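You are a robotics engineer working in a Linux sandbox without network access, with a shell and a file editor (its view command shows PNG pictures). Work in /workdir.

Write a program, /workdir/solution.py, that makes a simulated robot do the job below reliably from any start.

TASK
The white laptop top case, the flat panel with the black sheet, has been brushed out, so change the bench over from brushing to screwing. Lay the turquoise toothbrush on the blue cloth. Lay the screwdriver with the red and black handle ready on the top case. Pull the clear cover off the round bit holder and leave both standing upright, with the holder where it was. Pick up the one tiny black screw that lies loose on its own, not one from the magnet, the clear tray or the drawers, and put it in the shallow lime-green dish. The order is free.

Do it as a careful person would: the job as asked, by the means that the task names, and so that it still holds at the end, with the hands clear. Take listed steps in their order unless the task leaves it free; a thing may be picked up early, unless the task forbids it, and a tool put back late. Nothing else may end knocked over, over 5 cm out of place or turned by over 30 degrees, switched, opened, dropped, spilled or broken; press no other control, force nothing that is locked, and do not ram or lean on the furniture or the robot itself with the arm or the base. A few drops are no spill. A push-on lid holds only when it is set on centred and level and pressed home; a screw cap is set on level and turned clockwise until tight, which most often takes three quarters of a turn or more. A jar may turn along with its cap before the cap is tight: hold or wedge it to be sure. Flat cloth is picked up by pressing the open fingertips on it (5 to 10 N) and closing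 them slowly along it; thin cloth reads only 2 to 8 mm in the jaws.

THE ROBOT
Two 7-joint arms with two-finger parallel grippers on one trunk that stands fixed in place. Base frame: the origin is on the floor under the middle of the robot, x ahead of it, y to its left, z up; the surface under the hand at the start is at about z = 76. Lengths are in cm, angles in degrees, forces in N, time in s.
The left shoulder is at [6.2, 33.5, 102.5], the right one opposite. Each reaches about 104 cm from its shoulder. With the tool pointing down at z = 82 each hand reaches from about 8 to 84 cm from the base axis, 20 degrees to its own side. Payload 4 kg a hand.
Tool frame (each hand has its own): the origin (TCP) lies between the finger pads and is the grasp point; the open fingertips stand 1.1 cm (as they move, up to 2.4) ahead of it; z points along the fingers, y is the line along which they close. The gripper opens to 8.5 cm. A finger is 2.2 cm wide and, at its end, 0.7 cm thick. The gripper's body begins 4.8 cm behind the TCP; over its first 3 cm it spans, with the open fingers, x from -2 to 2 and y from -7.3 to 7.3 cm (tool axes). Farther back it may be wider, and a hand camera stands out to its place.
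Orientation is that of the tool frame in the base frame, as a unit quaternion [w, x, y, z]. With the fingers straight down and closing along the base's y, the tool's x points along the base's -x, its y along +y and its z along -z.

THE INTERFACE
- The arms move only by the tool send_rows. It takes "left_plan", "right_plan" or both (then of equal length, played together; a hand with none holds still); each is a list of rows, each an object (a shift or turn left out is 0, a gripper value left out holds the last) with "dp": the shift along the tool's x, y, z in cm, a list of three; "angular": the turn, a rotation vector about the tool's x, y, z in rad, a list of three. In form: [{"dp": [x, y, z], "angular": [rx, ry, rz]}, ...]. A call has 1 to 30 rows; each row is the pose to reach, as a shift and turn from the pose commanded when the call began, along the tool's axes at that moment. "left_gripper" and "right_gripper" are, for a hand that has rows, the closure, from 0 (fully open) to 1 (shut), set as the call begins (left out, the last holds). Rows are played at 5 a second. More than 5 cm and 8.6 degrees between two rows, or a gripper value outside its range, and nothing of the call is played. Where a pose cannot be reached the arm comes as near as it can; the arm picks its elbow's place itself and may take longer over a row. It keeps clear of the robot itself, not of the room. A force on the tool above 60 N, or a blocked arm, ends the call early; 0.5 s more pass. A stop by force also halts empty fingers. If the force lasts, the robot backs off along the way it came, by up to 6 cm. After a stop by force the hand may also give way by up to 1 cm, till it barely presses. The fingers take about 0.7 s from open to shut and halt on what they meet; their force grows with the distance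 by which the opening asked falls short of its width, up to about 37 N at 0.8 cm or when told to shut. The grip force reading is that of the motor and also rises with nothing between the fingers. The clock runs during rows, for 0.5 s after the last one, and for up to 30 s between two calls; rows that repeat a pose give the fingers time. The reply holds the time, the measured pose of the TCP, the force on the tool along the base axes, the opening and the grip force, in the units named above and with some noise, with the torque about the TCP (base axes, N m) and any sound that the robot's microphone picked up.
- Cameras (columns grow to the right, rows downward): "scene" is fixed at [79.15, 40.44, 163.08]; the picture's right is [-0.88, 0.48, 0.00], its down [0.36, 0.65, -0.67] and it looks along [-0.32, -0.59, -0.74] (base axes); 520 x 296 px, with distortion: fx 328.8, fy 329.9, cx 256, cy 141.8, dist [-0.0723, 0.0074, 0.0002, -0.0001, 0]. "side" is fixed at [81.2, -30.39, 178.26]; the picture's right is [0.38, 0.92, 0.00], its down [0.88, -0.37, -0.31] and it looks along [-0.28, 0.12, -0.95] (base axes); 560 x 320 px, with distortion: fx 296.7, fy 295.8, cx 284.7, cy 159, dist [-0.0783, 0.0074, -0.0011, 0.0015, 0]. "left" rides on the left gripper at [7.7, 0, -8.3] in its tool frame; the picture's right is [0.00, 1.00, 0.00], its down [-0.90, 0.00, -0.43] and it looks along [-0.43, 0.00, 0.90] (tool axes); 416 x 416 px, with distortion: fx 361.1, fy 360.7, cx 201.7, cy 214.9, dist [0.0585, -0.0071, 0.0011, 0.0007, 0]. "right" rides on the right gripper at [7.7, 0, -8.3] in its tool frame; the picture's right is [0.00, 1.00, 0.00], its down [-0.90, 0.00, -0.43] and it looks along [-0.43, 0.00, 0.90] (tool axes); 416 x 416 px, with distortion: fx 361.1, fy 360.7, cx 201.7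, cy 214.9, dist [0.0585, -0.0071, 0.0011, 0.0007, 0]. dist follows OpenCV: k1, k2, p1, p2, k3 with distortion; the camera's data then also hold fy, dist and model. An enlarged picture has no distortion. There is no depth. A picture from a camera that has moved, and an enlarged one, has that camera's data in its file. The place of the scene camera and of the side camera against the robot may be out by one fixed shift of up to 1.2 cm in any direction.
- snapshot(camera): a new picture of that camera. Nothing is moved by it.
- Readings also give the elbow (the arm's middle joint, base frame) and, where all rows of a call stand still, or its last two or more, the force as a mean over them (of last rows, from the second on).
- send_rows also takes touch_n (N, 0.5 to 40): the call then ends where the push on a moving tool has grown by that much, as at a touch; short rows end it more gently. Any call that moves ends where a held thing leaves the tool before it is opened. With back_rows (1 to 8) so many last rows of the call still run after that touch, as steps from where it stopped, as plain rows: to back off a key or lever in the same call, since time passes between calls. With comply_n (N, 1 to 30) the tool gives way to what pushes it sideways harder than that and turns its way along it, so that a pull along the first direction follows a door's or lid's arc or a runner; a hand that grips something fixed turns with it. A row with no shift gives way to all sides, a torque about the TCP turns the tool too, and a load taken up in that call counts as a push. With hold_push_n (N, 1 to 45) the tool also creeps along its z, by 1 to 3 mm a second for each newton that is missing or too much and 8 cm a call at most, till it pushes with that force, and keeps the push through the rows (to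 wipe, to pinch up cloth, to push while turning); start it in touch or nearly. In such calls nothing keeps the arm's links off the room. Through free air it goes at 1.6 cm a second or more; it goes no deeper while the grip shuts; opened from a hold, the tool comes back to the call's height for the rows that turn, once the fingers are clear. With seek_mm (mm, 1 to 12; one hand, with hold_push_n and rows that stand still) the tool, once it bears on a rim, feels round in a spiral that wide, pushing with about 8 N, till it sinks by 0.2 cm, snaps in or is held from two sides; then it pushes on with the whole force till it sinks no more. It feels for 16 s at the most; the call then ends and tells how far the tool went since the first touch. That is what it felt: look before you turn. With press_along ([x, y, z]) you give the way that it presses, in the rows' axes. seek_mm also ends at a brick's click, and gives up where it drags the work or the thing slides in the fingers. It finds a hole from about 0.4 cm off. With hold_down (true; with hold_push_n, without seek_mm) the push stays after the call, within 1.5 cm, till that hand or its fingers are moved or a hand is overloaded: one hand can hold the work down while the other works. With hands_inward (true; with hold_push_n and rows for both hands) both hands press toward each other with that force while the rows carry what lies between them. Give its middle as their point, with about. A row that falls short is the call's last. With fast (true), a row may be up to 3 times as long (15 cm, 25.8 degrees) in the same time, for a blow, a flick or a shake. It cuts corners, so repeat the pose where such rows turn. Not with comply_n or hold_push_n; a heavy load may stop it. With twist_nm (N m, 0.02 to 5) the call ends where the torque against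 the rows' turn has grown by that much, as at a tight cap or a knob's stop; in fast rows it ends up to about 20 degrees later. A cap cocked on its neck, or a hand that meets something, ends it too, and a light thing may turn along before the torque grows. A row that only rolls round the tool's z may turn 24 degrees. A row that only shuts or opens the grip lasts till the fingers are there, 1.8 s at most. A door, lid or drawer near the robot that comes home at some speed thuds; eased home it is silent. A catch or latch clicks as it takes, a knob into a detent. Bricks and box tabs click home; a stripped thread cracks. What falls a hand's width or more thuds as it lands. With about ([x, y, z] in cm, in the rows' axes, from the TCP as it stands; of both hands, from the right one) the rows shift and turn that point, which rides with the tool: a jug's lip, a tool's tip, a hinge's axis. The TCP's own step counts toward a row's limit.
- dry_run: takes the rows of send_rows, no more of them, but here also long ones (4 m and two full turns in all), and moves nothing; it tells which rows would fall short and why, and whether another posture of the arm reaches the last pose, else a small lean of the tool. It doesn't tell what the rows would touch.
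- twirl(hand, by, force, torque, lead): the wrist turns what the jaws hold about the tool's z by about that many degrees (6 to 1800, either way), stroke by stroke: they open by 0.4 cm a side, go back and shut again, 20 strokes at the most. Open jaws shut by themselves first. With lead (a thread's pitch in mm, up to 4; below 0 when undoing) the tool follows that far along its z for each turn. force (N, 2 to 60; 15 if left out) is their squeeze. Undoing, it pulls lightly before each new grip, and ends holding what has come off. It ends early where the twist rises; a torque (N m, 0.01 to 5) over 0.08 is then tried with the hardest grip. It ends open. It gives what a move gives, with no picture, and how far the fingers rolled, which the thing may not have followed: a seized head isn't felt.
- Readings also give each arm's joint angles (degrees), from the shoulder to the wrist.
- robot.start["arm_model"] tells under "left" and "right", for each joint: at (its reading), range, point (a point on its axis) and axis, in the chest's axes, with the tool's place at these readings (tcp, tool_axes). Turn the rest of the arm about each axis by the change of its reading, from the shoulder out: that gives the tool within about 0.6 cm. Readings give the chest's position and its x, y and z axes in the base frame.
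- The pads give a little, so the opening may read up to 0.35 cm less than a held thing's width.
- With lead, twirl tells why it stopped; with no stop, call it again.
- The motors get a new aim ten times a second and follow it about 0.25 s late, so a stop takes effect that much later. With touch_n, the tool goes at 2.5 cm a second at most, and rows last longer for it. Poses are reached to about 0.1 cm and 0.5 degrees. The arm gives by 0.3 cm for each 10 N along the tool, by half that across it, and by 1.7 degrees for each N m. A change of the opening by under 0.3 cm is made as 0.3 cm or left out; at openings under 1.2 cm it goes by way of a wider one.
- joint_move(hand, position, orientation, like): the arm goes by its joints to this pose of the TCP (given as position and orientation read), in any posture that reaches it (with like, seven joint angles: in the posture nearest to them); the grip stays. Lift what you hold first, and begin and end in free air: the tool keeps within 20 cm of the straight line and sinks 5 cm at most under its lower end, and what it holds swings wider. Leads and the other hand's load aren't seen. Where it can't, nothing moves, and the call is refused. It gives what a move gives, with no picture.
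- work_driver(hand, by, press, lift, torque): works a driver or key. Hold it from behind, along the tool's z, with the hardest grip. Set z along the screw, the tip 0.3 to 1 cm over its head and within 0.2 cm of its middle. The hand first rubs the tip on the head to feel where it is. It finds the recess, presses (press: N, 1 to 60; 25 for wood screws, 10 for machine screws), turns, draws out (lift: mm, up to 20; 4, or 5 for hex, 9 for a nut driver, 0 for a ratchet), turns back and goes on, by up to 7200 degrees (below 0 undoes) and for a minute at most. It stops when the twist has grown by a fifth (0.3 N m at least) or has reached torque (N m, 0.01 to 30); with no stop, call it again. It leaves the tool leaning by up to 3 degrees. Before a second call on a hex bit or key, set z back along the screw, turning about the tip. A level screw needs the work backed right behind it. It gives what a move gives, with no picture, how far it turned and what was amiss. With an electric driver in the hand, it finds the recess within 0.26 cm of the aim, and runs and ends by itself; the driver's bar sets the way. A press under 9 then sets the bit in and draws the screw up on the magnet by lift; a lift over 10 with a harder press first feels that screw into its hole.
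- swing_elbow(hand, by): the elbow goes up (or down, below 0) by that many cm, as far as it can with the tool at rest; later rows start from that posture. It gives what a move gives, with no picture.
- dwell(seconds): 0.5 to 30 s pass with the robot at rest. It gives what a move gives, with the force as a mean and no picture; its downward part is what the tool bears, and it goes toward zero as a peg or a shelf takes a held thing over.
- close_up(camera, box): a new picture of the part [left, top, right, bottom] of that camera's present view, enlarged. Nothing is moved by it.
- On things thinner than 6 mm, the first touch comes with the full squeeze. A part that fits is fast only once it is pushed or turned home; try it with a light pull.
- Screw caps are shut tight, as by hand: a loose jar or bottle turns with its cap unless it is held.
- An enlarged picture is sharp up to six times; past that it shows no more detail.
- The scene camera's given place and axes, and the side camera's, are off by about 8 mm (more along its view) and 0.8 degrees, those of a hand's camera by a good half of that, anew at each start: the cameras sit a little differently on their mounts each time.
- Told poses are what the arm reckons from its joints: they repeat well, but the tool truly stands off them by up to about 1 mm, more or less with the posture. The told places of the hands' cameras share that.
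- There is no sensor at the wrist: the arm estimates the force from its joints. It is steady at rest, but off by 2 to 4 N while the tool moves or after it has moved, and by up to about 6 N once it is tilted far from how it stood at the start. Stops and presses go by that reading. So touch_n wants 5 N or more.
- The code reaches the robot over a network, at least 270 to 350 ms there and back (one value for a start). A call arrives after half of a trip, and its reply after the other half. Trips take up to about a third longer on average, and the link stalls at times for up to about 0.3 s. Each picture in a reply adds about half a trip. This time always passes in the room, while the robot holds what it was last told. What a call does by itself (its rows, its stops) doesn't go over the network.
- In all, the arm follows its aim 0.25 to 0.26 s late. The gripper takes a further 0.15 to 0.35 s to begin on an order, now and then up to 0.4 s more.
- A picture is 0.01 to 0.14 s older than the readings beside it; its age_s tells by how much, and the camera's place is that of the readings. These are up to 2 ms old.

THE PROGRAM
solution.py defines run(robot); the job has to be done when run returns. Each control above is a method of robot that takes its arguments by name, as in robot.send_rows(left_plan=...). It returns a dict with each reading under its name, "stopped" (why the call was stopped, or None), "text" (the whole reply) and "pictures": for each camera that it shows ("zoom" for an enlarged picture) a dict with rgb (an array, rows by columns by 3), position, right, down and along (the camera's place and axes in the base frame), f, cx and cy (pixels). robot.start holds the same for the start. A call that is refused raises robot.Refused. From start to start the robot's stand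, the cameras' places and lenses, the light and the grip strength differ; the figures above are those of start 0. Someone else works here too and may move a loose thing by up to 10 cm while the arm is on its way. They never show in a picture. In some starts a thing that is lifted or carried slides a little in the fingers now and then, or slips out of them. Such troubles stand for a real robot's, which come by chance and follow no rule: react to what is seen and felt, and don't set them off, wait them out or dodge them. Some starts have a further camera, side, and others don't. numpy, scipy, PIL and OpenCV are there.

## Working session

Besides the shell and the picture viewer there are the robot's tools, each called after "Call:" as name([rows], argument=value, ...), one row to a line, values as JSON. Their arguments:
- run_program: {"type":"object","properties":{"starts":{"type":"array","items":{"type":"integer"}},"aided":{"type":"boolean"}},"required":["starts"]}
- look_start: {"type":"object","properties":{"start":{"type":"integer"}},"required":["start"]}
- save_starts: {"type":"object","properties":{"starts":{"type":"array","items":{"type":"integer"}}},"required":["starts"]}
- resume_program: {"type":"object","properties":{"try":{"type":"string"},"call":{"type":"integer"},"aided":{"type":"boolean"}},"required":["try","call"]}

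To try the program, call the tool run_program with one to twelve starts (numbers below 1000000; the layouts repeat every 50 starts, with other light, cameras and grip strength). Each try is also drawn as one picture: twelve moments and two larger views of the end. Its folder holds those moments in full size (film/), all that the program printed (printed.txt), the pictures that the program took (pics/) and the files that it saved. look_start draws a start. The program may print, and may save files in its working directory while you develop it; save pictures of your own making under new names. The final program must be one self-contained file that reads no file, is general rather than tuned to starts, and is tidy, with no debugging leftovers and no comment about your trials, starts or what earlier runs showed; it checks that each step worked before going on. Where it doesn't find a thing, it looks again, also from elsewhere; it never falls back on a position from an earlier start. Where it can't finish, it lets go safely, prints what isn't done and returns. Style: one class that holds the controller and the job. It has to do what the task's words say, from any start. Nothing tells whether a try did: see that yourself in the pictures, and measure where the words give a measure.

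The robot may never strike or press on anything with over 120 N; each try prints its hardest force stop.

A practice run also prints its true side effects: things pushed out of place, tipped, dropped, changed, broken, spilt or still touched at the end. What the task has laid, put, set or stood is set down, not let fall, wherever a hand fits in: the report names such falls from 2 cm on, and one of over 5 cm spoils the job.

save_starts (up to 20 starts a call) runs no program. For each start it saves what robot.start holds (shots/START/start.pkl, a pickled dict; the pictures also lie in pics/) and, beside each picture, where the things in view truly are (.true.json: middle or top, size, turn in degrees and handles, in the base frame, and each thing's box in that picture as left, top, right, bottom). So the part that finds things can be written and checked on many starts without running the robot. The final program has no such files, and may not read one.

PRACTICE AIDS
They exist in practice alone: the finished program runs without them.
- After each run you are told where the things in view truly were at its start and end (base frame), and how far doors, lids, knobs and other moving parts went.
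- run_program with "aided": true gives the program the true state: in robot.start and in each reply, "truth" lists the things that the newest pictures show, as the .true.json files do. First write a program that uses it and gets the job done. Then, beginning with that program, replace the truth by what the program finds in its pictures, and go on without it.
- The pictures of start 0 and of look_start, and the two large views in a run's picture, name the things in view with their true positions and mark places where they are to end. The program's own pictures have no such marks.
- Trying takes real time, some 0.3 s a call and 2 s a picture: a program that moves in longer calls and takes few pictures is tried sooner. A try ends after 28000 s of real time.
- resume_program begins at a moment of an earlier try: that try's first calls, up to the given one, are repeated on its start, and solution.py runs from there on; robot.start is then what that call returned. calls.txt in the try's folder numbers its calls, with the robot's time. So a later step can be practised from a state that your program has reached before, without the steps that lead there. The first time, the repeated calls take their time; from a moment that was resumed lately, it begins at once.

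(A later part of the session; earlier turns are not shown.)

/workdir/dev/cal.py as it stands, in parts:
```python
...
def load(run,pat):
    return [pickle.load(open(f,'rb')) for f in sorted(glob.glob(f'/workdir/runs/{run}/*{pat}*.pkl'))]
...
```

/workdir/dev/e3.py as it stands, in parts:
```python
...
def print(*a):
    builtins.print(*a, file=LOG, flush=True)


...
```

View /tmp/m.png

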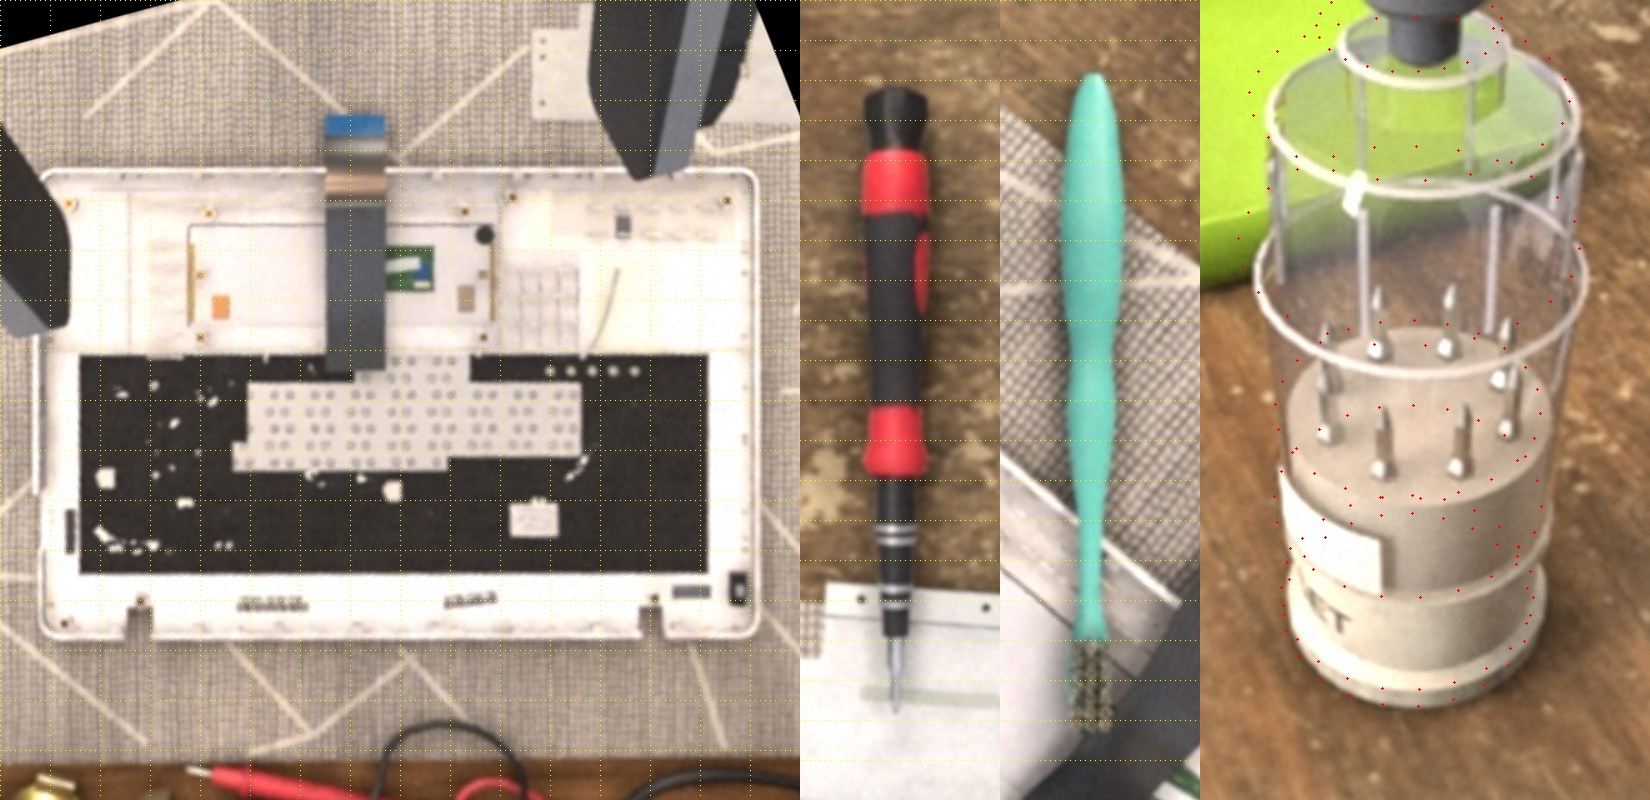

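```bash
cd /workdir && ls && ls dev runs && cat dev/base.py dev/e3.py
```

```text
dev
pics
runs
shots
solution.py
start0
dev:
base.py
cal.py
data.py
e1.py
e2.py
e3.py
kin.py
mont.py

runs:
004_start4
005_start0
006_start0
007_start1
008_start3
008_start4
008_start6
008_start7
009_start11
009_start13
009_start16
009_start18
009_start2
009_start20
009_start23
009_start9
import pickle
import cv2
import numpy as np
from scipy.spatial.transform import Rotation


def down(yaw=0.0, pitch=0.0):
    """Fingers down; yaw about the base z, pitch leans the fingers away from the camera's side."""
    return (Rotation.from_euler('z', yaw, degrees=True) * Rotation.from_euler('y', 180 - pitch, degrees=True)).as_matrix()


class Base:
    def __init__(self, robot):
        self.robot = robot
        self.state = dict(robot.start)
        self.n = 0

    def note(self, reply):
        self.state.update(reply)
        return reply

    def pose(self, hand):
        w, x, y, z = self.state[hand + '_orientation']
        return np.array(self.state[hand + '_position'], float), Rotation.from_quat([x, y, z, w]).as_matrix()

    def move(self, hand, position=None, axes=None, step=3.0, grip=None, hold=0, **kw):
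        p, R = self.pose(hand)
        position = p if position is None else np.asarray(position, float)
        axes = R if axes is None else axes
        for _ in range(8):
            p, R = self.pose(hand)
            dp = R.T @ (position - p)
            rv = Rotation.from_matrix(R.T @ axes).as_rotvec()
            n = int(max(1, np.ceil(np.linalg.norm(dp) / step), np.ceil(np.degrees(np.linalg.norm(rv)) / 7)))
            rows = [{'dp': (dp * i / n).tolist(), 'angular': (rv * i / n).tolist()} for i in range(1, n + 1)]
            rows = (rows + [rows[-1]] * hold)[:30]
            a = {hand + '_plan': rows}
            if grip is not None:
                a[hand + '_gripper'] = grip
            r = self.note(self.robot.send_rows(**a, **kw))
            if r['stopped'] or n <= 30:
                break
        p, R = self.pose(hand)
        print('move', hand, position.round(2), 'err', (p - position).round(2), np.degrees(Rotation.from_matrix(R.T @ axes).magnitude()).round(2), 'F', r[hand + '_ft_force'], 'w', r[hand + '_grip_width'], r[hand + '_gripper_force'], r['stopped'] and r['stopped'][10:70], r[hand + '_joint angles'], 't', r['clock'])
        return r

    def keep(self, r, name):
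        self.n += 1
        pickle.dump(r, open(f'{self.n:02d}_{name}.pkl', 'wb'))
        for c, p in r['pictures'].items():
            cv2.imwrite(f'{self.n:02d}_{name}_{c}.png', p['rgb'][..., ::-1])
        return r

    def snap(self, cam, name):
        return self.keep(self.robot.snapshot(camera=cam), name)['pictures'][cam]

    def zoom(self, cam, pic, point, half, name):
        u, v = project(pic, point)
        h, w = pic['rgb'].shape[:2]
        u = np.clip(u, half, w - half); v = np.clip(v, half, h - half)
        return self.keep(self.robot.close_up(camera=cam, box=[int(u - half), int(v - half), int(u + half), int(v + half)]), name)['pictures']['zoom']


def project(p, X):
    d = np.asarray(X, float) - p['position']
    z = d @ p['along']
    x, y = d @ p['right'] / z, d @ p['down'] / z
    k1, k2, p1, p2, k3 = p.get('dist', np.zeros(5))
    r2 = x * x + y * y
    s = 1 + k1 * r2 + k2 * r2 * r2
    return np.stack([p['cx'] + p['f'] * (x * s + 2 * p1 * x * y + p2 * (r2 + 2 * x * x)), p['cy'] + p.get('fy', p['f']) * (y * s + p1 * (r2 + 2 * y * y) + 2 * p2 * x * y)], -1)


def truth(r, name):
    t = r['truth']
    t = t['things'] if isinstance(t, dict) else t
    return next((x for x in t if x['name'] == name), None)


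def frame(heading, lean=0.0):
    h, l = np.radians([heading, lean])
    x = np.array([np.cos(l) * np.cos(h), np.cos(l) * np.sin(h), np.sin(l)])
    z = np.array([np.sin(l) * np.cos(h), np.sin(l) * np.sin(h), -np.cos(l)])
    return np.stack([x, np.cross(z, x), z], 1)


def tr(r, *names):
    for n in names:
        t = truth(r, n)
        print('   truth', n, t and (t['centre'], t.get('yaw'), t.get('tilt'), t.get('foot_top_z')))

SH = {'right': np.array([6.2, -33.5, 102.5]), 'left': np.array([6.2, 33.5, 102.5])}
UP = np.array([0, 0, 1.])
NAMES = ['old toothbrush', 'microfibre cloth', 'red precision screwdriver', 'laptop top case', 'bit holder', 'clear bit cover', 'green parts dish', 'bracket screw']


def bearing(p, hand='right'):
    d = np.asarray(p)[:2] - SH[hand][:2]
    return np.degrees(np.arctan2(d[1], d[0]))


def tip(w):
    return 2.4 + 5.715 * (np.sqrt(1 - (w / 11.43 - 0.103) ** 2) - 0.995)


def closure(w):
    return float(np.clip(1 - w / 8.5, 0, 1))


def unit(a):
    return np.array([np.cos(np.radians(a)), np.sin(np.radians(a)), 0])


import builtins
LOG = open('log.txt', 'w')


def print(*a):
    builtins.print(*a, file=LOG, flush=True)


class Job(Base):
    known = {}

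    def note(self, r):
        self.track(r, 'reply')
        if 'heard' in r: print('  HEARD', r['heard'])
        return super().note(r)

    def track(self, r, name):
        for n in NAMES:
            t = truth(r, n)
            if t:
                if n in self.known and (np.linalg.norm(np.subtract(t['centre'], self.known[n]['centre'])) > 0.15 or t.get('yaw') != self.known[n].get('yaw')):
                    print('  CHANGE', name, n, self.known[n]['centre'], '->', t['centre'], t.get('yaw'), t.get('tilt'))
                self.known[n] = t

    def keep(self, r, name):
        self.track(r, name)
        r['state'] = {k: v for k, v in self.state.items() if k not in ('pictures', 'truth')}
        return super().keep(r, name)

    def at(self, n):
        return np.array(self.known[n]['centre'])

    def view(self, xy, height, name, heading=None, lean=25.6):
        R = frame(bearing(xy) if heading is None else heading, lean)
        along = R @ [-0.432, 0, 0.902]
        cam = np.array([xy[0], xy[1], 76]) + along * height / along[2]
        self.move('right', cam - R @ [7.7, 0, -8.3], R, step=4, grip=0)
        return self.snap('right', name)

    def rod(self, name, back, yaw, lean, target, theading, zsurf):
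        self.view(self.at(name), 24, 'rod')
        R = frame(yaw, lean)
        for k in range(3):
            c = self.at(name)
            g = c - back * unit(yaw); g[2] = 76.25
            P = g - R @ [-1.1, 0, 2.42] - unit(yaw) * 0.4
            self.move('right', P + UP * 4, R, grip=closure(4))
            self.snap('right', 'rodnear')
            if np.linalg.norm(c - self.at(name)) < 0.2:
                break
        self.move('right', P, R, step=1, touch_n=8)
        self.snap('right', 'rodat')
        self.move('right', grip=1.0, hold=4)
        self.move('right', P + UP * 3.2, R, step=1)
        self.snap('right', 'rodup')
        R = frame(theading, lean)
        g = target - back * unit(theading); g[2] = 76.25
        P = g - R @ [-1.1, 0, 2.42] - unit(theading) * 0.4
        self.move('right', P + UP * 3.2, R, step=2)
        self.snap('right', 'rodover')
        self.move('right', P - UP * 0.3, R, step=0.2, touch_n=6)
        self.snap('right', 'roddown')
        self.move('right', grip=closure(3), hold=3)
        self.move('right', self.pose('right')[0] + UP * 6, R, step=2)
        self.snap('right', 'rodleft')

    def go(self):
        b = self
        self.keep(dict(self.robot.start), 'start')
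        for hand, p, R, like in (('left', [46, 42, 110], frame(0), [-12, 15, 0, 80, 0, 85, 12]), ('right', [52, -33, 106], frame(0), [0, 22, 0, 78, 0, 80, 0])):
            x, y, z, w = Rotation.from_matrix(R).as_quat()
            print('from', b.state[hand + '_joint angles'])
            try:
                r = b.note(self.robot.joint_move(hand=hand, position=p, orientation=[w, x, y, z], like=like))
                print('JM', r[hand + '_joint angles'], r['stopped'], r['clock'])
            except self.robot.Refused as e:
                print('JM refused', e)
                return
        for h, l in ((-75, 5), (0, 50), (75, 5)):
            b.view(SH['right'] + 56 * unit(10), 27, 'cal', heading=10 + h, lean=l)
        for a in (39, 12, -15):
            b.view(SH['right'] + 66 * unit(a), 54, 'survey', lean=30)
        H = b.at('bit holder'); H[2] = 76
        p = b.view(H, 30, 'holder')
        b.zoom('right', p, H + [0, 0, 7], 70, 'holderz')
        H = b.at('bit holder'); H[2] = 76
        R = frame(65, 63)
        P = H + UP * 0.2 + unit(65) * 0.3 - R @ [-1.1, 0, tip(4.5)]
        b.move('right', P - unit(65) * 9 + UP * 16, R, grip=0)
        b.move('right', P - unit(65) * 7 + UP * 2, R)
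        b.snap('right', 'holderside')
        b.move('right', P, R, step=1, touch_n=8)
        b.move('right', grip=closure(4.9), hold=2)
        b.move('right', grip=1.0, hold=2)
        b.snap('right', 'holderheld')
        hl = bearing(H, 'left')
        RL = frame(hl, 68)
        PL = H + UP * 6.3 - RL[:, 2] * 0.6
        b.move('left', [40, -12, 100], frame(-60, 35), step=4)
        b.move('left', PL - unit(hl) * 9 + UP * 6, RL, step=4)
        b.move('left', PL - unit(hl) * 6, RL)
        b.snap('left', 'coverside')
        b.move('left', PL, RL, step=1, touch_n=8)
        b.move('left', grip=closure(4.7), hold=2)
        b.move('left', grip=closure(3.6), hold=2)
        sc = self.robot.start['pictures']['scene']
        b.zoom('scene', sc, H + [0, 0, 6], 30, 'both')
        for dz in (0.3, 0.6, 1.2, 2.4, 3.9):
            r = b.move('left', PL + UP * dz, RL, step=0.3)
            print('  right', r['right_position'], r['right_ft_force'], r['right_grip_width'], [l for l in r['text'].split('\n') if 'sound' in l or 'hear' in l])
        b.zoom('scene', sc, H + [0, 0, 6], 30, 'pulled')
        b.snap('right', 'pulled')
        b.snap('left', 'pulledl')
        Q = PL + [-7.5, 4.5, 0]
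        b.move('left', Q + UP * 3.9, RL, step=1.5)
        b.move('left', Q - UP * 1.8, RL, step=1, touch_n=6)
        b.move('left', Q - UP * 3.3, RL, step=0.12, touch_n=6)
        b.snap('left', 'setl')
        b.move('left', grip=0, hold=3)
        b.move('left', b.pose('left')[0] - unit(hl) * 7 + UP * 2, RL, step=1.5)
        b.snap('left', 'setl')
        b.move('left', [40, -12, 100], frame(-60, 35), step=4)
        b.move('left', [42, 40, 115], frame(-40), step=4)
        b.move('right', grip=0, hold=3)
        b.move('right', P - unit(65) * 7 + UP * 2, R, step=1.5)
        b.move('right', P - unit(65) * 9 + UP * 16, R)
        p = b.view(H, 30, 'holder2')
        b.zoom('right', p, H + [0, 0, 7], 70, 'holder2z')
        C = b.at('clear bit cover')
        p = b.view(C, 30, 'cover2')
        b.zoom('right', p, C, 70, 'cover2z')

        b.view(b.at('microfibre cloth'), 32, 'cloth')
        T = b.at('microfibre cloth')
        b.rod('old toothbrush', 2.2, 37, 20, T, 45, 76.4)
        b.view(T, 32, 'cloth2')
        b.view(b.at('laptop top case'), 34, 'case', lean=38)
        T = b.at('laptop top case') + [0, 7.5, 0]
        b.rod('red precision screwdriver', 1.5, 0, 35, T, bearing(T), 76.4)
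        b.view(b.at('laptop top case'), 34, 'case2', lean=38)

        b.view(b.at('green parts dish'), 25, 'dish')
        p = b.view(H + [22, 7, 0], 25, 'screw')
        b.zoom('right', p, H + [22, 7, 0], 104, 'screwz')
        b.zoom('right', p, H + [22, 7, 0], 35, 'screwz')
        S = b.at('bracket screw'); S[2] = 76.1
        b.move('right', S + [0, 0, 6], frame(0), grip=0.8)
        b.keep(self.robot.close_up(camera='right', box=[130, 180, 270, 320]), 'sz')
        b.move('right', S + [0, 0, 3], frame(0))
        r = b.move('right', S + [0, 0, 1.8], frame(0), step=0.08, touch_n=5)
        b.keep(self.robot.close_up(camera='right', box=[140, 210, 280, 350]), 'sz')
        r = b.move('right', grip=1.0, hold=3)
        b.keep(self.robot.close_up(camera='right', box=[140, 210, 280, 350]), 'sz')
        b.move('right', S + [0, 0, 5.5], frame(0), step=1)
        b.keep(self.robot.close_up(camera='right', box=[140, 210, 280, 350]), 'sz')
        D = b.at('green parts dish'); D[2] = 76
        b.move('right', D + [0, 0, 5.5], frame(0), step=2)
        b.move('right', D + [0, 0, 3.3], frame(0))
        b.move('right', D + [0, 0, 2], frame(0), step=0.08, touch_n=5)
        r = b.move('right', grip=0.75, hold=3)
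        b.keep(self.robot.close_up(camera='right', box=[140, 210, 280, 350]), 'sz')
        b.move('right', D + [0, 0, 8], frame(0))
        p = b.view(D, 22, 'dish2')
        b.zoom('right', p, D, 50, 'dish2z')


def run(robot):
    Job(robot).go()
```

```bash
cd /workdir && cat dev/cal.py dev/data.py dev/kin.py dev/mont.py
```

```text
import pickle,glob,sys,time,cv2,numpy as np
from scipy.optimize import least_squares
from scipy.spatial.transform import Rotation as Rot
def load(run,pat):
    return [pickle.load(open(f,'rb')) for f in sorted(glob.glob(f'/workdir/runs/{run}/*{pat}*.pkl'))]
def norm(p,uv):
    K=np.array([[p['f'],0,p['cx']],[0,p.get('fy',p['f']),p['cy']],[0,0,1]])
    xy=cv2.undistortPoints(np.asarray(uv,float).reshape(-1,1,2),K,np.array(p.get('dist',np.zeros(5))))[:,0]
    return np.c_[xy,np.ones(len(xy))]
def hit(p,n,x,z):
    A=np.stack([p['right'],p['down'],p['along']],1); c=p['position']+A@x[:3]; r=n@(A@Rot.from_rotvec(x[3:6]/57.3).as_matrix()).T
    return (c+r*((z-c[2])/r[:,2])[:,None])[:,:2]
def calib(ps):
    sift=cv2.SIFT_create(1500,contrastThreshold=0.012); F=[]
    for p in ps:
        k,d=sift.detectAndCompute(cv2.cvtColor(p['rgb'],cv2.COLOR_RGB2GRAY),None)
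        n=norm(p,np.array([a.pt for a in k])-0.25); F.append((n,d,hit(p,n,np.zeros(6),76)))
    pairs=[]
    for i in range(len(ps)):
        for j in range(i):
            m=[a for a,b in cv2.BFMatcher().knnMatch(F[i][1],F[j][1],k=2) if a.distance<.8*b.distance]
            a=np.array([x.queryIdx for x in m],int); b=np.array([x.trainIdx for x in m],int)
            ok=np.linalg.norm(F[i][2][a]-F[j][2][b],axis=1)<3
            if ok.sum()>5: pairs.append((ps[i],F[i][0][a[ok]],ps[j],F[j][0][b[ok]]))
    def res(x):
        return np.concatenate([(hit(p,n,x,x[6])-hit(q,m,x,x[6])).ravel() for p,n,q,m in pairs]+[x[:6]*0.05])
    x=np.r_[np.zeros(6),76]
    for s in (.5,.15,.05):
        o=least_squares(res,x,loss='cauchy',f_scale=s); x=o.x
    sd=np.sqrt(np.diag(np.linalg.inv(o.jac.T@o.jac)))*0.05
    return x,sd,[len(p[1]) for p in pairs],np.median(abs(res(x)))
if __name__=='__main__':
  for run in ['007_start1','008_start7','008_start4']:
    for pats in (['start','cal','survey'],['survey'],['survey','holder.','case.','screw.']):
        t=time.time()
        ps=[r['pictures']['right'] for pat in pats for r in [pickle.load(open(f,'rb')) for f in sorted(glob.glob(f'/workdir/runs/{run}/*_{pat}*pkl'))]]
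        x,sd,n,m=calib(ps); print(run,x.round(2),sd.round(2),sum(n),m.round(3),round(time.time()-t,1))
        for r in load(run,'screwz')[1:]+load(run,'_sz')[:1]:
            p=r['pictures']['zoom']; S=[t for t in r['truth'] if t['name']=='bracket screw'][0]['centre']
            g=cv2.GaussianBlur(p['rgb'].mean(2),(0,0),7)[:260,120:300]; v,u=np.unravel_index(g.argmin(),g.shape)
            n=norm(p,[[u+120,v]]); print('    screw raw',(hit(p,n,np.zeros(6),76.45)-S[:2]).round(2),'cal',(hit(p,n,x,x[6]+.45)-S[:2]).round(2))
import pickle,glob,json,os,numpy as np,cv2
from scipy.spatial.transform import Rotation as Rot
from cal import calib
from base import project
def fixed(p,x):
    A=np.stack([p['right'],p['down'],p['along']],1); q=dict(p); q['position']=p['position']+A@x[:3]
    B=A@Rot.from_rotvec(x[3:6]/57.3).as_matrix(); q['right'],q['down'],q['along']=B.T; return q
def pics(run,pat):
    out=[]
    for f in sorted(glob.glob(f'{run}/*_{pat}.pkl')):
        r=pickle.load(open(f,'rb')); p=r['pictures'].get('right') or r['pictures'].get('zoom'); p['state']=r.get('state'); p['truth']=r.get('truth'); p['file']=f; out.append(p)
    return out
def cal(run):
    f=run+'/cal.npy'
    if not os.path.exists(f): np.save(f,calib(pics(run,'start')+pics(run,'cal')+pics(run,'survey'))[0])
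    return np.load(f)
def holder(run):
    return np.array([t for t in pics(run,'start')[0]['truth'] if t['name']=='bit holder'][0]['centre'][:2]+[76])
def ortho(p,c,half,z,s):
    g=np.arange(-half,half,1/s); X,Y=np.meshgrid(c[0]+g,c[1]+g,indexing='ij')
    uv=project(p,np.stack([X,Y,X*0+z],-1)).astype(np.float32)
    return cv2.remap(p['rgb'],uv[...,0],uv[...,1],cv2.INTER_LINEAR)
RUNS=sorted(glob.glob('/workdir/runs/009*'))+['/workdir/runs/007_start1','/workdir/runs/008_start7','/workdir/runs/008_start4']
import pickle,numpy as np
from scipy.spatial.transform import Rotation as Rot
from scipy.optimize import least_squares
from base import frame
d=pickle.load(open('/workdir/shots/1/start.pkl','rb'))
def fk(hand,q):
    m=d['arm_model'][hand]; R=np.eye(3); t=np.array(d['chest position']); pts=[]
    for a,p,q0,qi in zip(m['axis'],m['point'],m['at'],q):
        pts.append(R@p+t)
        r=Rot.from_rotvec(np.array(a)*np.radians(qi-q0)).as_matrix()
        t=t+R@(p-r@p); R=R@r
    return R@m['tcp']+t, R@np.array(m['tool_axes']).T, np.array(pts)
if __name__=='__main__':
    print(fk('right',[-13.6, 60.6, -31.0, 63.6, 30.2, 63.3, -17.6]))
    for j4 in (2,10,20,30,40,60,145):
        p=fk('right',[0,60,0,j4,0,60,0])[2]; print(j4,np.linalg.norm(p[5]-p[1]))
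    r=pickle.load(open('/workdir/runs/006_start0/01_handside.pkl','rb')); p=r['pictures']['zoom']
    P=np.array([74.87,-30.04,110.17]); y=p['position']-(P-[10,0,0]); y/=np.linalg.norm(y); z=np.array([1.,0,0]); z-=y*(z@y); z/=np.linalg.norm(z); x=np.cross(y,z)
    for n,(u,v) in dict(b1=(323,222),b2=(347,213),b3=(370,260),b4=(342,271),c1=(493,165),c2=(527,198),c3=(491,197),c4=(527,165),f1=(446,378),f2=(474,370),v1=(470,101),v2=(479,135),w1=(330,178),w2=(428,146),w3=(358,235),w4=(446,200),k1=(385,250),k2=(418,325),k3=(458,310)).items():
        ray=p['along']+p['right']*(u*.7-p['cx'])/p['f']+p['down']*(v*.7-p['cy'])/p['f']
        X=p['position']+ray*((P-p['position'])@y+(4.5 if n[0] in 'fk' else 1))/(ray@y)-P
        print(n,round(X@x,1),round(X@z,1))
import sys,cv2,numpy as np
out=sys.argv[1]; cols=int(sys.argv[2]); size=int(sys.argv[3]); fs=sys.argv[4:]
ims=[]
for f in fs:
    im=cv2.imread(f); s=size/max(im.shape[:2]); im=cv2.resize(im,None,fx=s,fy=s,interpolation=cv2.INTER_CUBIC if s>1 else cv2.INTER_AREA)
    c=np.zeros((size,size,3),np.uint8); c[:im.shape[0],:im.shape[1]]=im[:size,:size]
    cv2.putText(c,'/'.join(f.split('/')[-2:])[-44:-4],(3,13),0,0.42,(0,255,255),1); ims.append(c)
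while len(ims)%cols: ims.append(np.zeros_like(ims[0]))
cv2.imwrite(out,np.vstack([np.hstack(ims[i:i+cols]) for i in range(0,len(ims),cols)]))
```

View /workdir/start0/pics/000_scene.png

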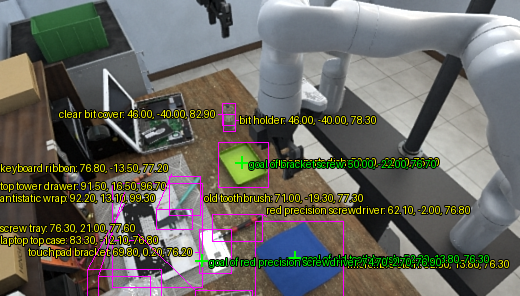

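```bash
cd /workdir && ls start0/pics runs/009_start2 | head -150 | tr '\n' ' '; python3 -c "
import json
d=json.load(open('shots/0/pics/000_side.true.json')) if __import__('os').path.exists('shots/0/pics/000_side.true.json') else None
print(d)" | cut -c1-3500; ls shots/0/pics
```

```text
runs/009_start2: 01_start.pkl 01_start_left.png 01_start_right.png 01_start_scene.png 01_start_side.png 02_cal.pkl 02_cal_right.png 03_cal.pkl 03_cal_right.png 04_cal.pkl 04_cal_right.png 05_survey.pkl 05_survey_right.png 06_survey.pkl 06_survey_right.png 07_survey.pkl 07_survey_right.png 08_holder.pkl 08_holder_right.png 09_holderz.pkl 09_holderz_zoom.png 10_holderside.pkl 10_holderside_right.png 11_holderheld.pkl 11_holderheld_right.png 12_coverside.pkl 12_coverside_left.png 13_both.pkl 13_both_zoom.png 14_pulled.pkl 14_pulled_zoom.png 15_pulled.pkl 15_pulled_right.png 16_pulledl.pkl 16_pulledl_left.png 17_setl.pkl 17_setl_left.png 18_setl.pkl 18_setl_left.png 19_holder2.pkl 19_holder2_right.png 20_holder2z.pkl 20_holder2z_zoom.png 21_cover2.pkl 21_cover2_right.png 22_cover2z.pkl 22_cover2z_zoom.png 23_cloth.pkl 23_cloth_right.png 24_rod.pkl 24_rod_right.png 25_rodnear.pkl 25_rodnear_right.png 26_rodat.pkl 26_rodat_right.png 27_rodup.pkl 27_rodup_right.png 28_rodover.pkl 28_rodover_right.png 29_roddown.pkl 29_roddown_right.png 30_rodleft.pkl 30_rodleft_right.png 31_cloth2.pkl 31_cloth2_right.png 32_case.pkl 32_case_right.png 33_rod.pkl 33_rod_right.png 34_rodnear.pkl 34_rodnear_right.png 35_rodat.pkl 35_rodat_right.png 36_rodup.pkl 36_rodup_right.png 37_rodover.pkl 37_rodover_right.png 38_roddown.pkl 38_roddown_right.png 39_rodleft.pkl 39_rodleft_right.png 40_case2.pkl 40_case2_right.png 41_dish.pkl 41_dish_right.png 42_screw.pkl 42_screw_right.png 43_screwz.pkl 43_screwz_zoom.png 44_screwz.pkl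 44_screwz_zoom.png 45_sz.pkl 45_sz_zoom.png 46_sz.pkl 46_sz_zoom.png 47_sz.pkl 47_sz_zoom.png 48_sz.pkl 48_sz_zoom.png 49_sz.pkl 49_sz_zoom.png 50_dish2.pkl 50_dish2_right.png 51_dish2z.pkl 51_dish2z_zoom.png cal.npy calls.txt film film.png log.txt pics printed.txt solution.py  start0/pics: 000_left.json 000_left.png 000_right.json 000_right.png 000_scene.json 000_scene.png 000_side.json 000_side.png {'time_s': 0.0, 'things': [{'name': 'old toothbrush', 'centre': [71.0, -19.3, 77.3], 'size': [16.4, 1.6, 1.5], 'yaw': 37.0, 'tilt': 4, 'foot_top_z': [76.0, 78.5], 'box': [282, 198, 324, 224]}, {'name': 'microfibre cloth', 'centre': [52.3, 13.8, 76.3], 'corners': [[60.7, 5.8, 76.3], [60.1, 22.4, 76.3], [43.4, 22.0, 76.3], [44.1, 5.4, 76.3]], 'top_z': 76.5, 'own_corners': [[43.4, 22.0, 76.3], [44.1, 5.4, 76.3], [60.7, 5.8, 76.3], [60.1, 22.4, 76.3]], 'lies_open': 1.0, 'box': [334, 103, 394, 158]}, {'name': 'red precision screwdriver', 'centre': [62.1, -2.0, 76.8], 'size': [1.5, 1.5, 15.6], 'yaw': -90.0, 'tilt': 90, 'foot_top_z': [76.0, 77.5], 'box': [327, 149, 347, 187]}, {'name': 'laptop top case', 'centre': [83.3, -12.1, 76.8], 'size': [28.7, 18.7, 1.4], 'yaw': -93.0, 'tilt': 0, 'foot_top_z': [76.1, 77.5], 'box': [288, 196, 388, 278]}, {'name': 'bit holder', 'centre': [46.0, -40.0, 78.3], 'size': [4.5, 4.5, 4.7], 'yaw': -90.0, 'tilt': 0, 'foot_top_z': [76.0, 80.7], 'box': [214, 159, 228, 174]}, {'name': 'green parts dish', 'centre': [50.0, -22.0, 76.9], 'size': [15.0, 11.0, 1.8], 'yaw': -90.0, 'tilt': 0, 'foot_top_z': [76.0, 77.8], 'box': [248, 138, 298, 180]}, {'name': 'clear bit cover', 'centre': [46.0, -40.0, 82.9], 'size': [4.3, 4.3, 8.2], 'yaw': -90.0, 'tilt': 0, 'foot_top_z': [78.8, 87.0], 'box': [211, 155, 226, 172]}, {'name': 'touchpad bracket', 'centre': [69.8, 0.2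, 76.2], 'size': [12.2, 5.7, 0.2], 'yaw': -94.0, 'tilt': 0, 'foot_top_z': [76.1, 76.3], 'box': [336, 175, 371, 199]}, {'name': 'antistatic wrap', 'centre': [92.2, 13.1, 99.3], 'corners': [[100.8, 19.3, 99.5], [87.0, 22.0, 100.5], [83.3, 8.7, 96.1], [97.2, 6.9, 93.3]], 'top_z': 101.3, 'own_corners': [[87.0, 22.0, 100.5], [83.3, 8.7, 96.1], [97.2, 6.9, 93.3], [100.8, 19.3, 99.5]], 'lies_open': 0.7, 'box': [417, 194, 487, 255]}, {'name': 'top tower drawer', 'centre': [91.5, 16.5, 96.7], 'handles': [[91.5, 9.8, 96.2]], 'moves': 'slides', 'axis': [0.0, -1.0, 0.0], 'now': 0.0, 'shut_open': [0.0, 9.5], 'box': [423, 203, 455, 249]}, {'name': 'laptop fan', 'centre': [64.9, -44.8, 77.2], 'moves': 'turns', 'axis': [0.0, 0.0, 1.0], 'pivot': [64.9, -44.8, 77.2], 'now': -0.0, 'shut_open': [0.0, 360.0], 'box': [223, 219, 230, 226]}, {'name': 'vibration motor', 'centre': [78.6, 16.4, 76.7], 'size': [0.7, 0.7, 2.1], 'yaw': -177.0, 'tilt': 90, 'foot_top_z': [76.3, 77.2]}, {'name': 'screw tray', 'centre': [76.3, 21.0, 77.6], 'size': [16.6, 13.3, 3.3], 'yaw': -109.0, 'tilt': 0, 'foot_top_z': [76.0, 79.3], 'box': [387, 159, 442, 200]}, {'name': 'keyboard ribbon', 'centre': [76.8, -13.5, 77.2], 'corners': [[82.0, -12.5, 77.0], [71.8, -12.2, 76.5], [71.8, -14.6, 76.9], [81.8, -14.9, 77.0]], 'top_z': 78.1, 'own_corners': [[71.8, -12.2, 76.5], [71.8, -14.6, 76.9], [81.8, -14.9, 77.0], [82.0, -12.5, 77.0]], 'lies_open': 1.0, 'box': [317, 204, 335, 235]}, {'name': 'fourth tower drawer', 'centre': [91.5, 16.3, 92.0], 'handles': [[91.5, 9.1, 91.4]], 'moves': 'slides', 'axis': [0.0, -1.0, 0.0], 'now': 0.0, 'shut_open': [0.0, 9.5], 'box': [416, 207, 452, 249]}, {'name': 'steel fixing tab', 'centre': [79.9, 15.0, 76.5], 'size': [1.7, 0.6, 0.1], 'yaw': -30.0, 'tilt': 0, 'foot_top_z': [76.4, 76.5]}]}
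000_left.json
000_left.png
000_left.true.json
000_right.json
000_right.png
000_right.true.json
000_scene.json
000_scene.png
000_scene.true.json
000_side.json
000_side.png
000_side.true.json
```

```bash
cd /workdir && python3 dev/mont.py /tmp/m.png 3 480 runs/009_start2/*survey*.png runs/009_start2/*_case_*.png runs/009_start2/*_screw_*.png runs/009_start2/*case2*.png
```

```text
(no output)
```

View /tmp/m.png

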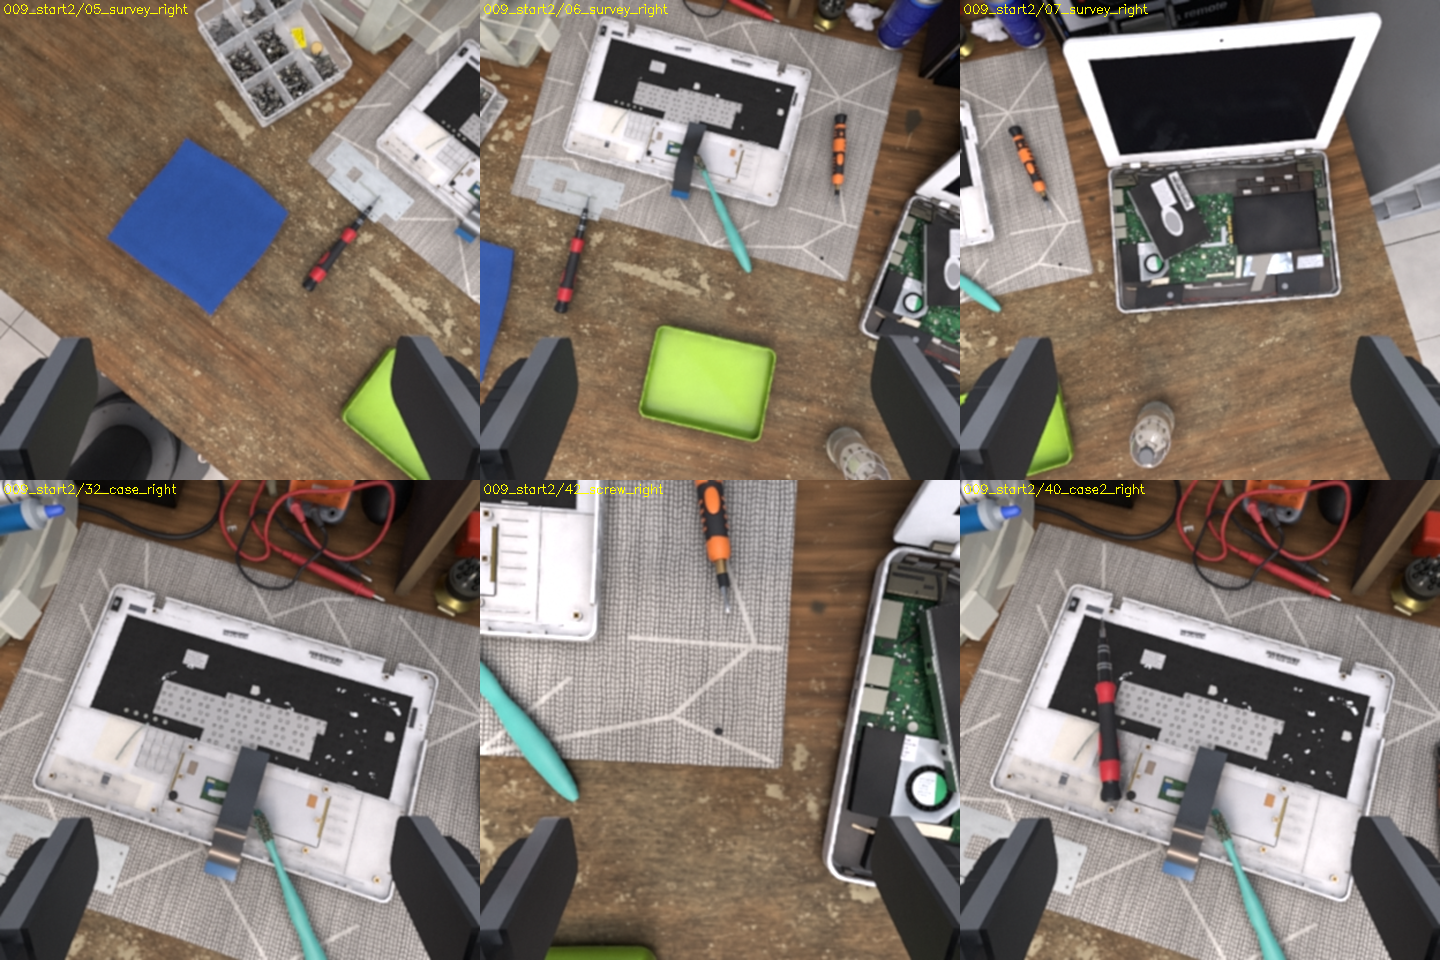

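View /workdir/start0/pics/000_side.png

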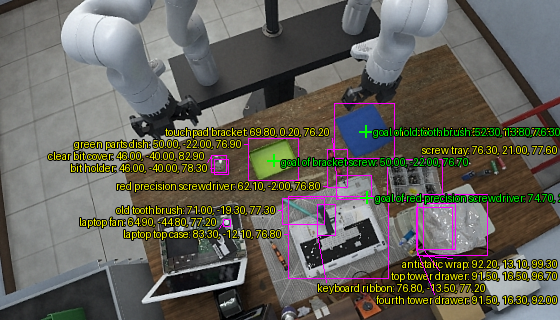

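```bash
cd /workdir && python3 dev/mont.py /tmp/m.png 5 300 $(for s in 2 11 16 20; do ls runs/009_start$s/*_holder_*png runs/009_start$s/*holderz*png runs/009_start$s/*holder2_*png runs/009_start$s/*holder2z*png runs/009_start$s/*cover2z*png; done); python3 dev/mont.py /tmp/m2.png 5 300 $(for s in 11; do ls runs/009_start$s/1[0-8]*png runs/009_start$s/*rodnear*png runs/009_start$s/*rodup*png runs/009_start$s/*rodover*png; done)
```

```text
(no output)
```

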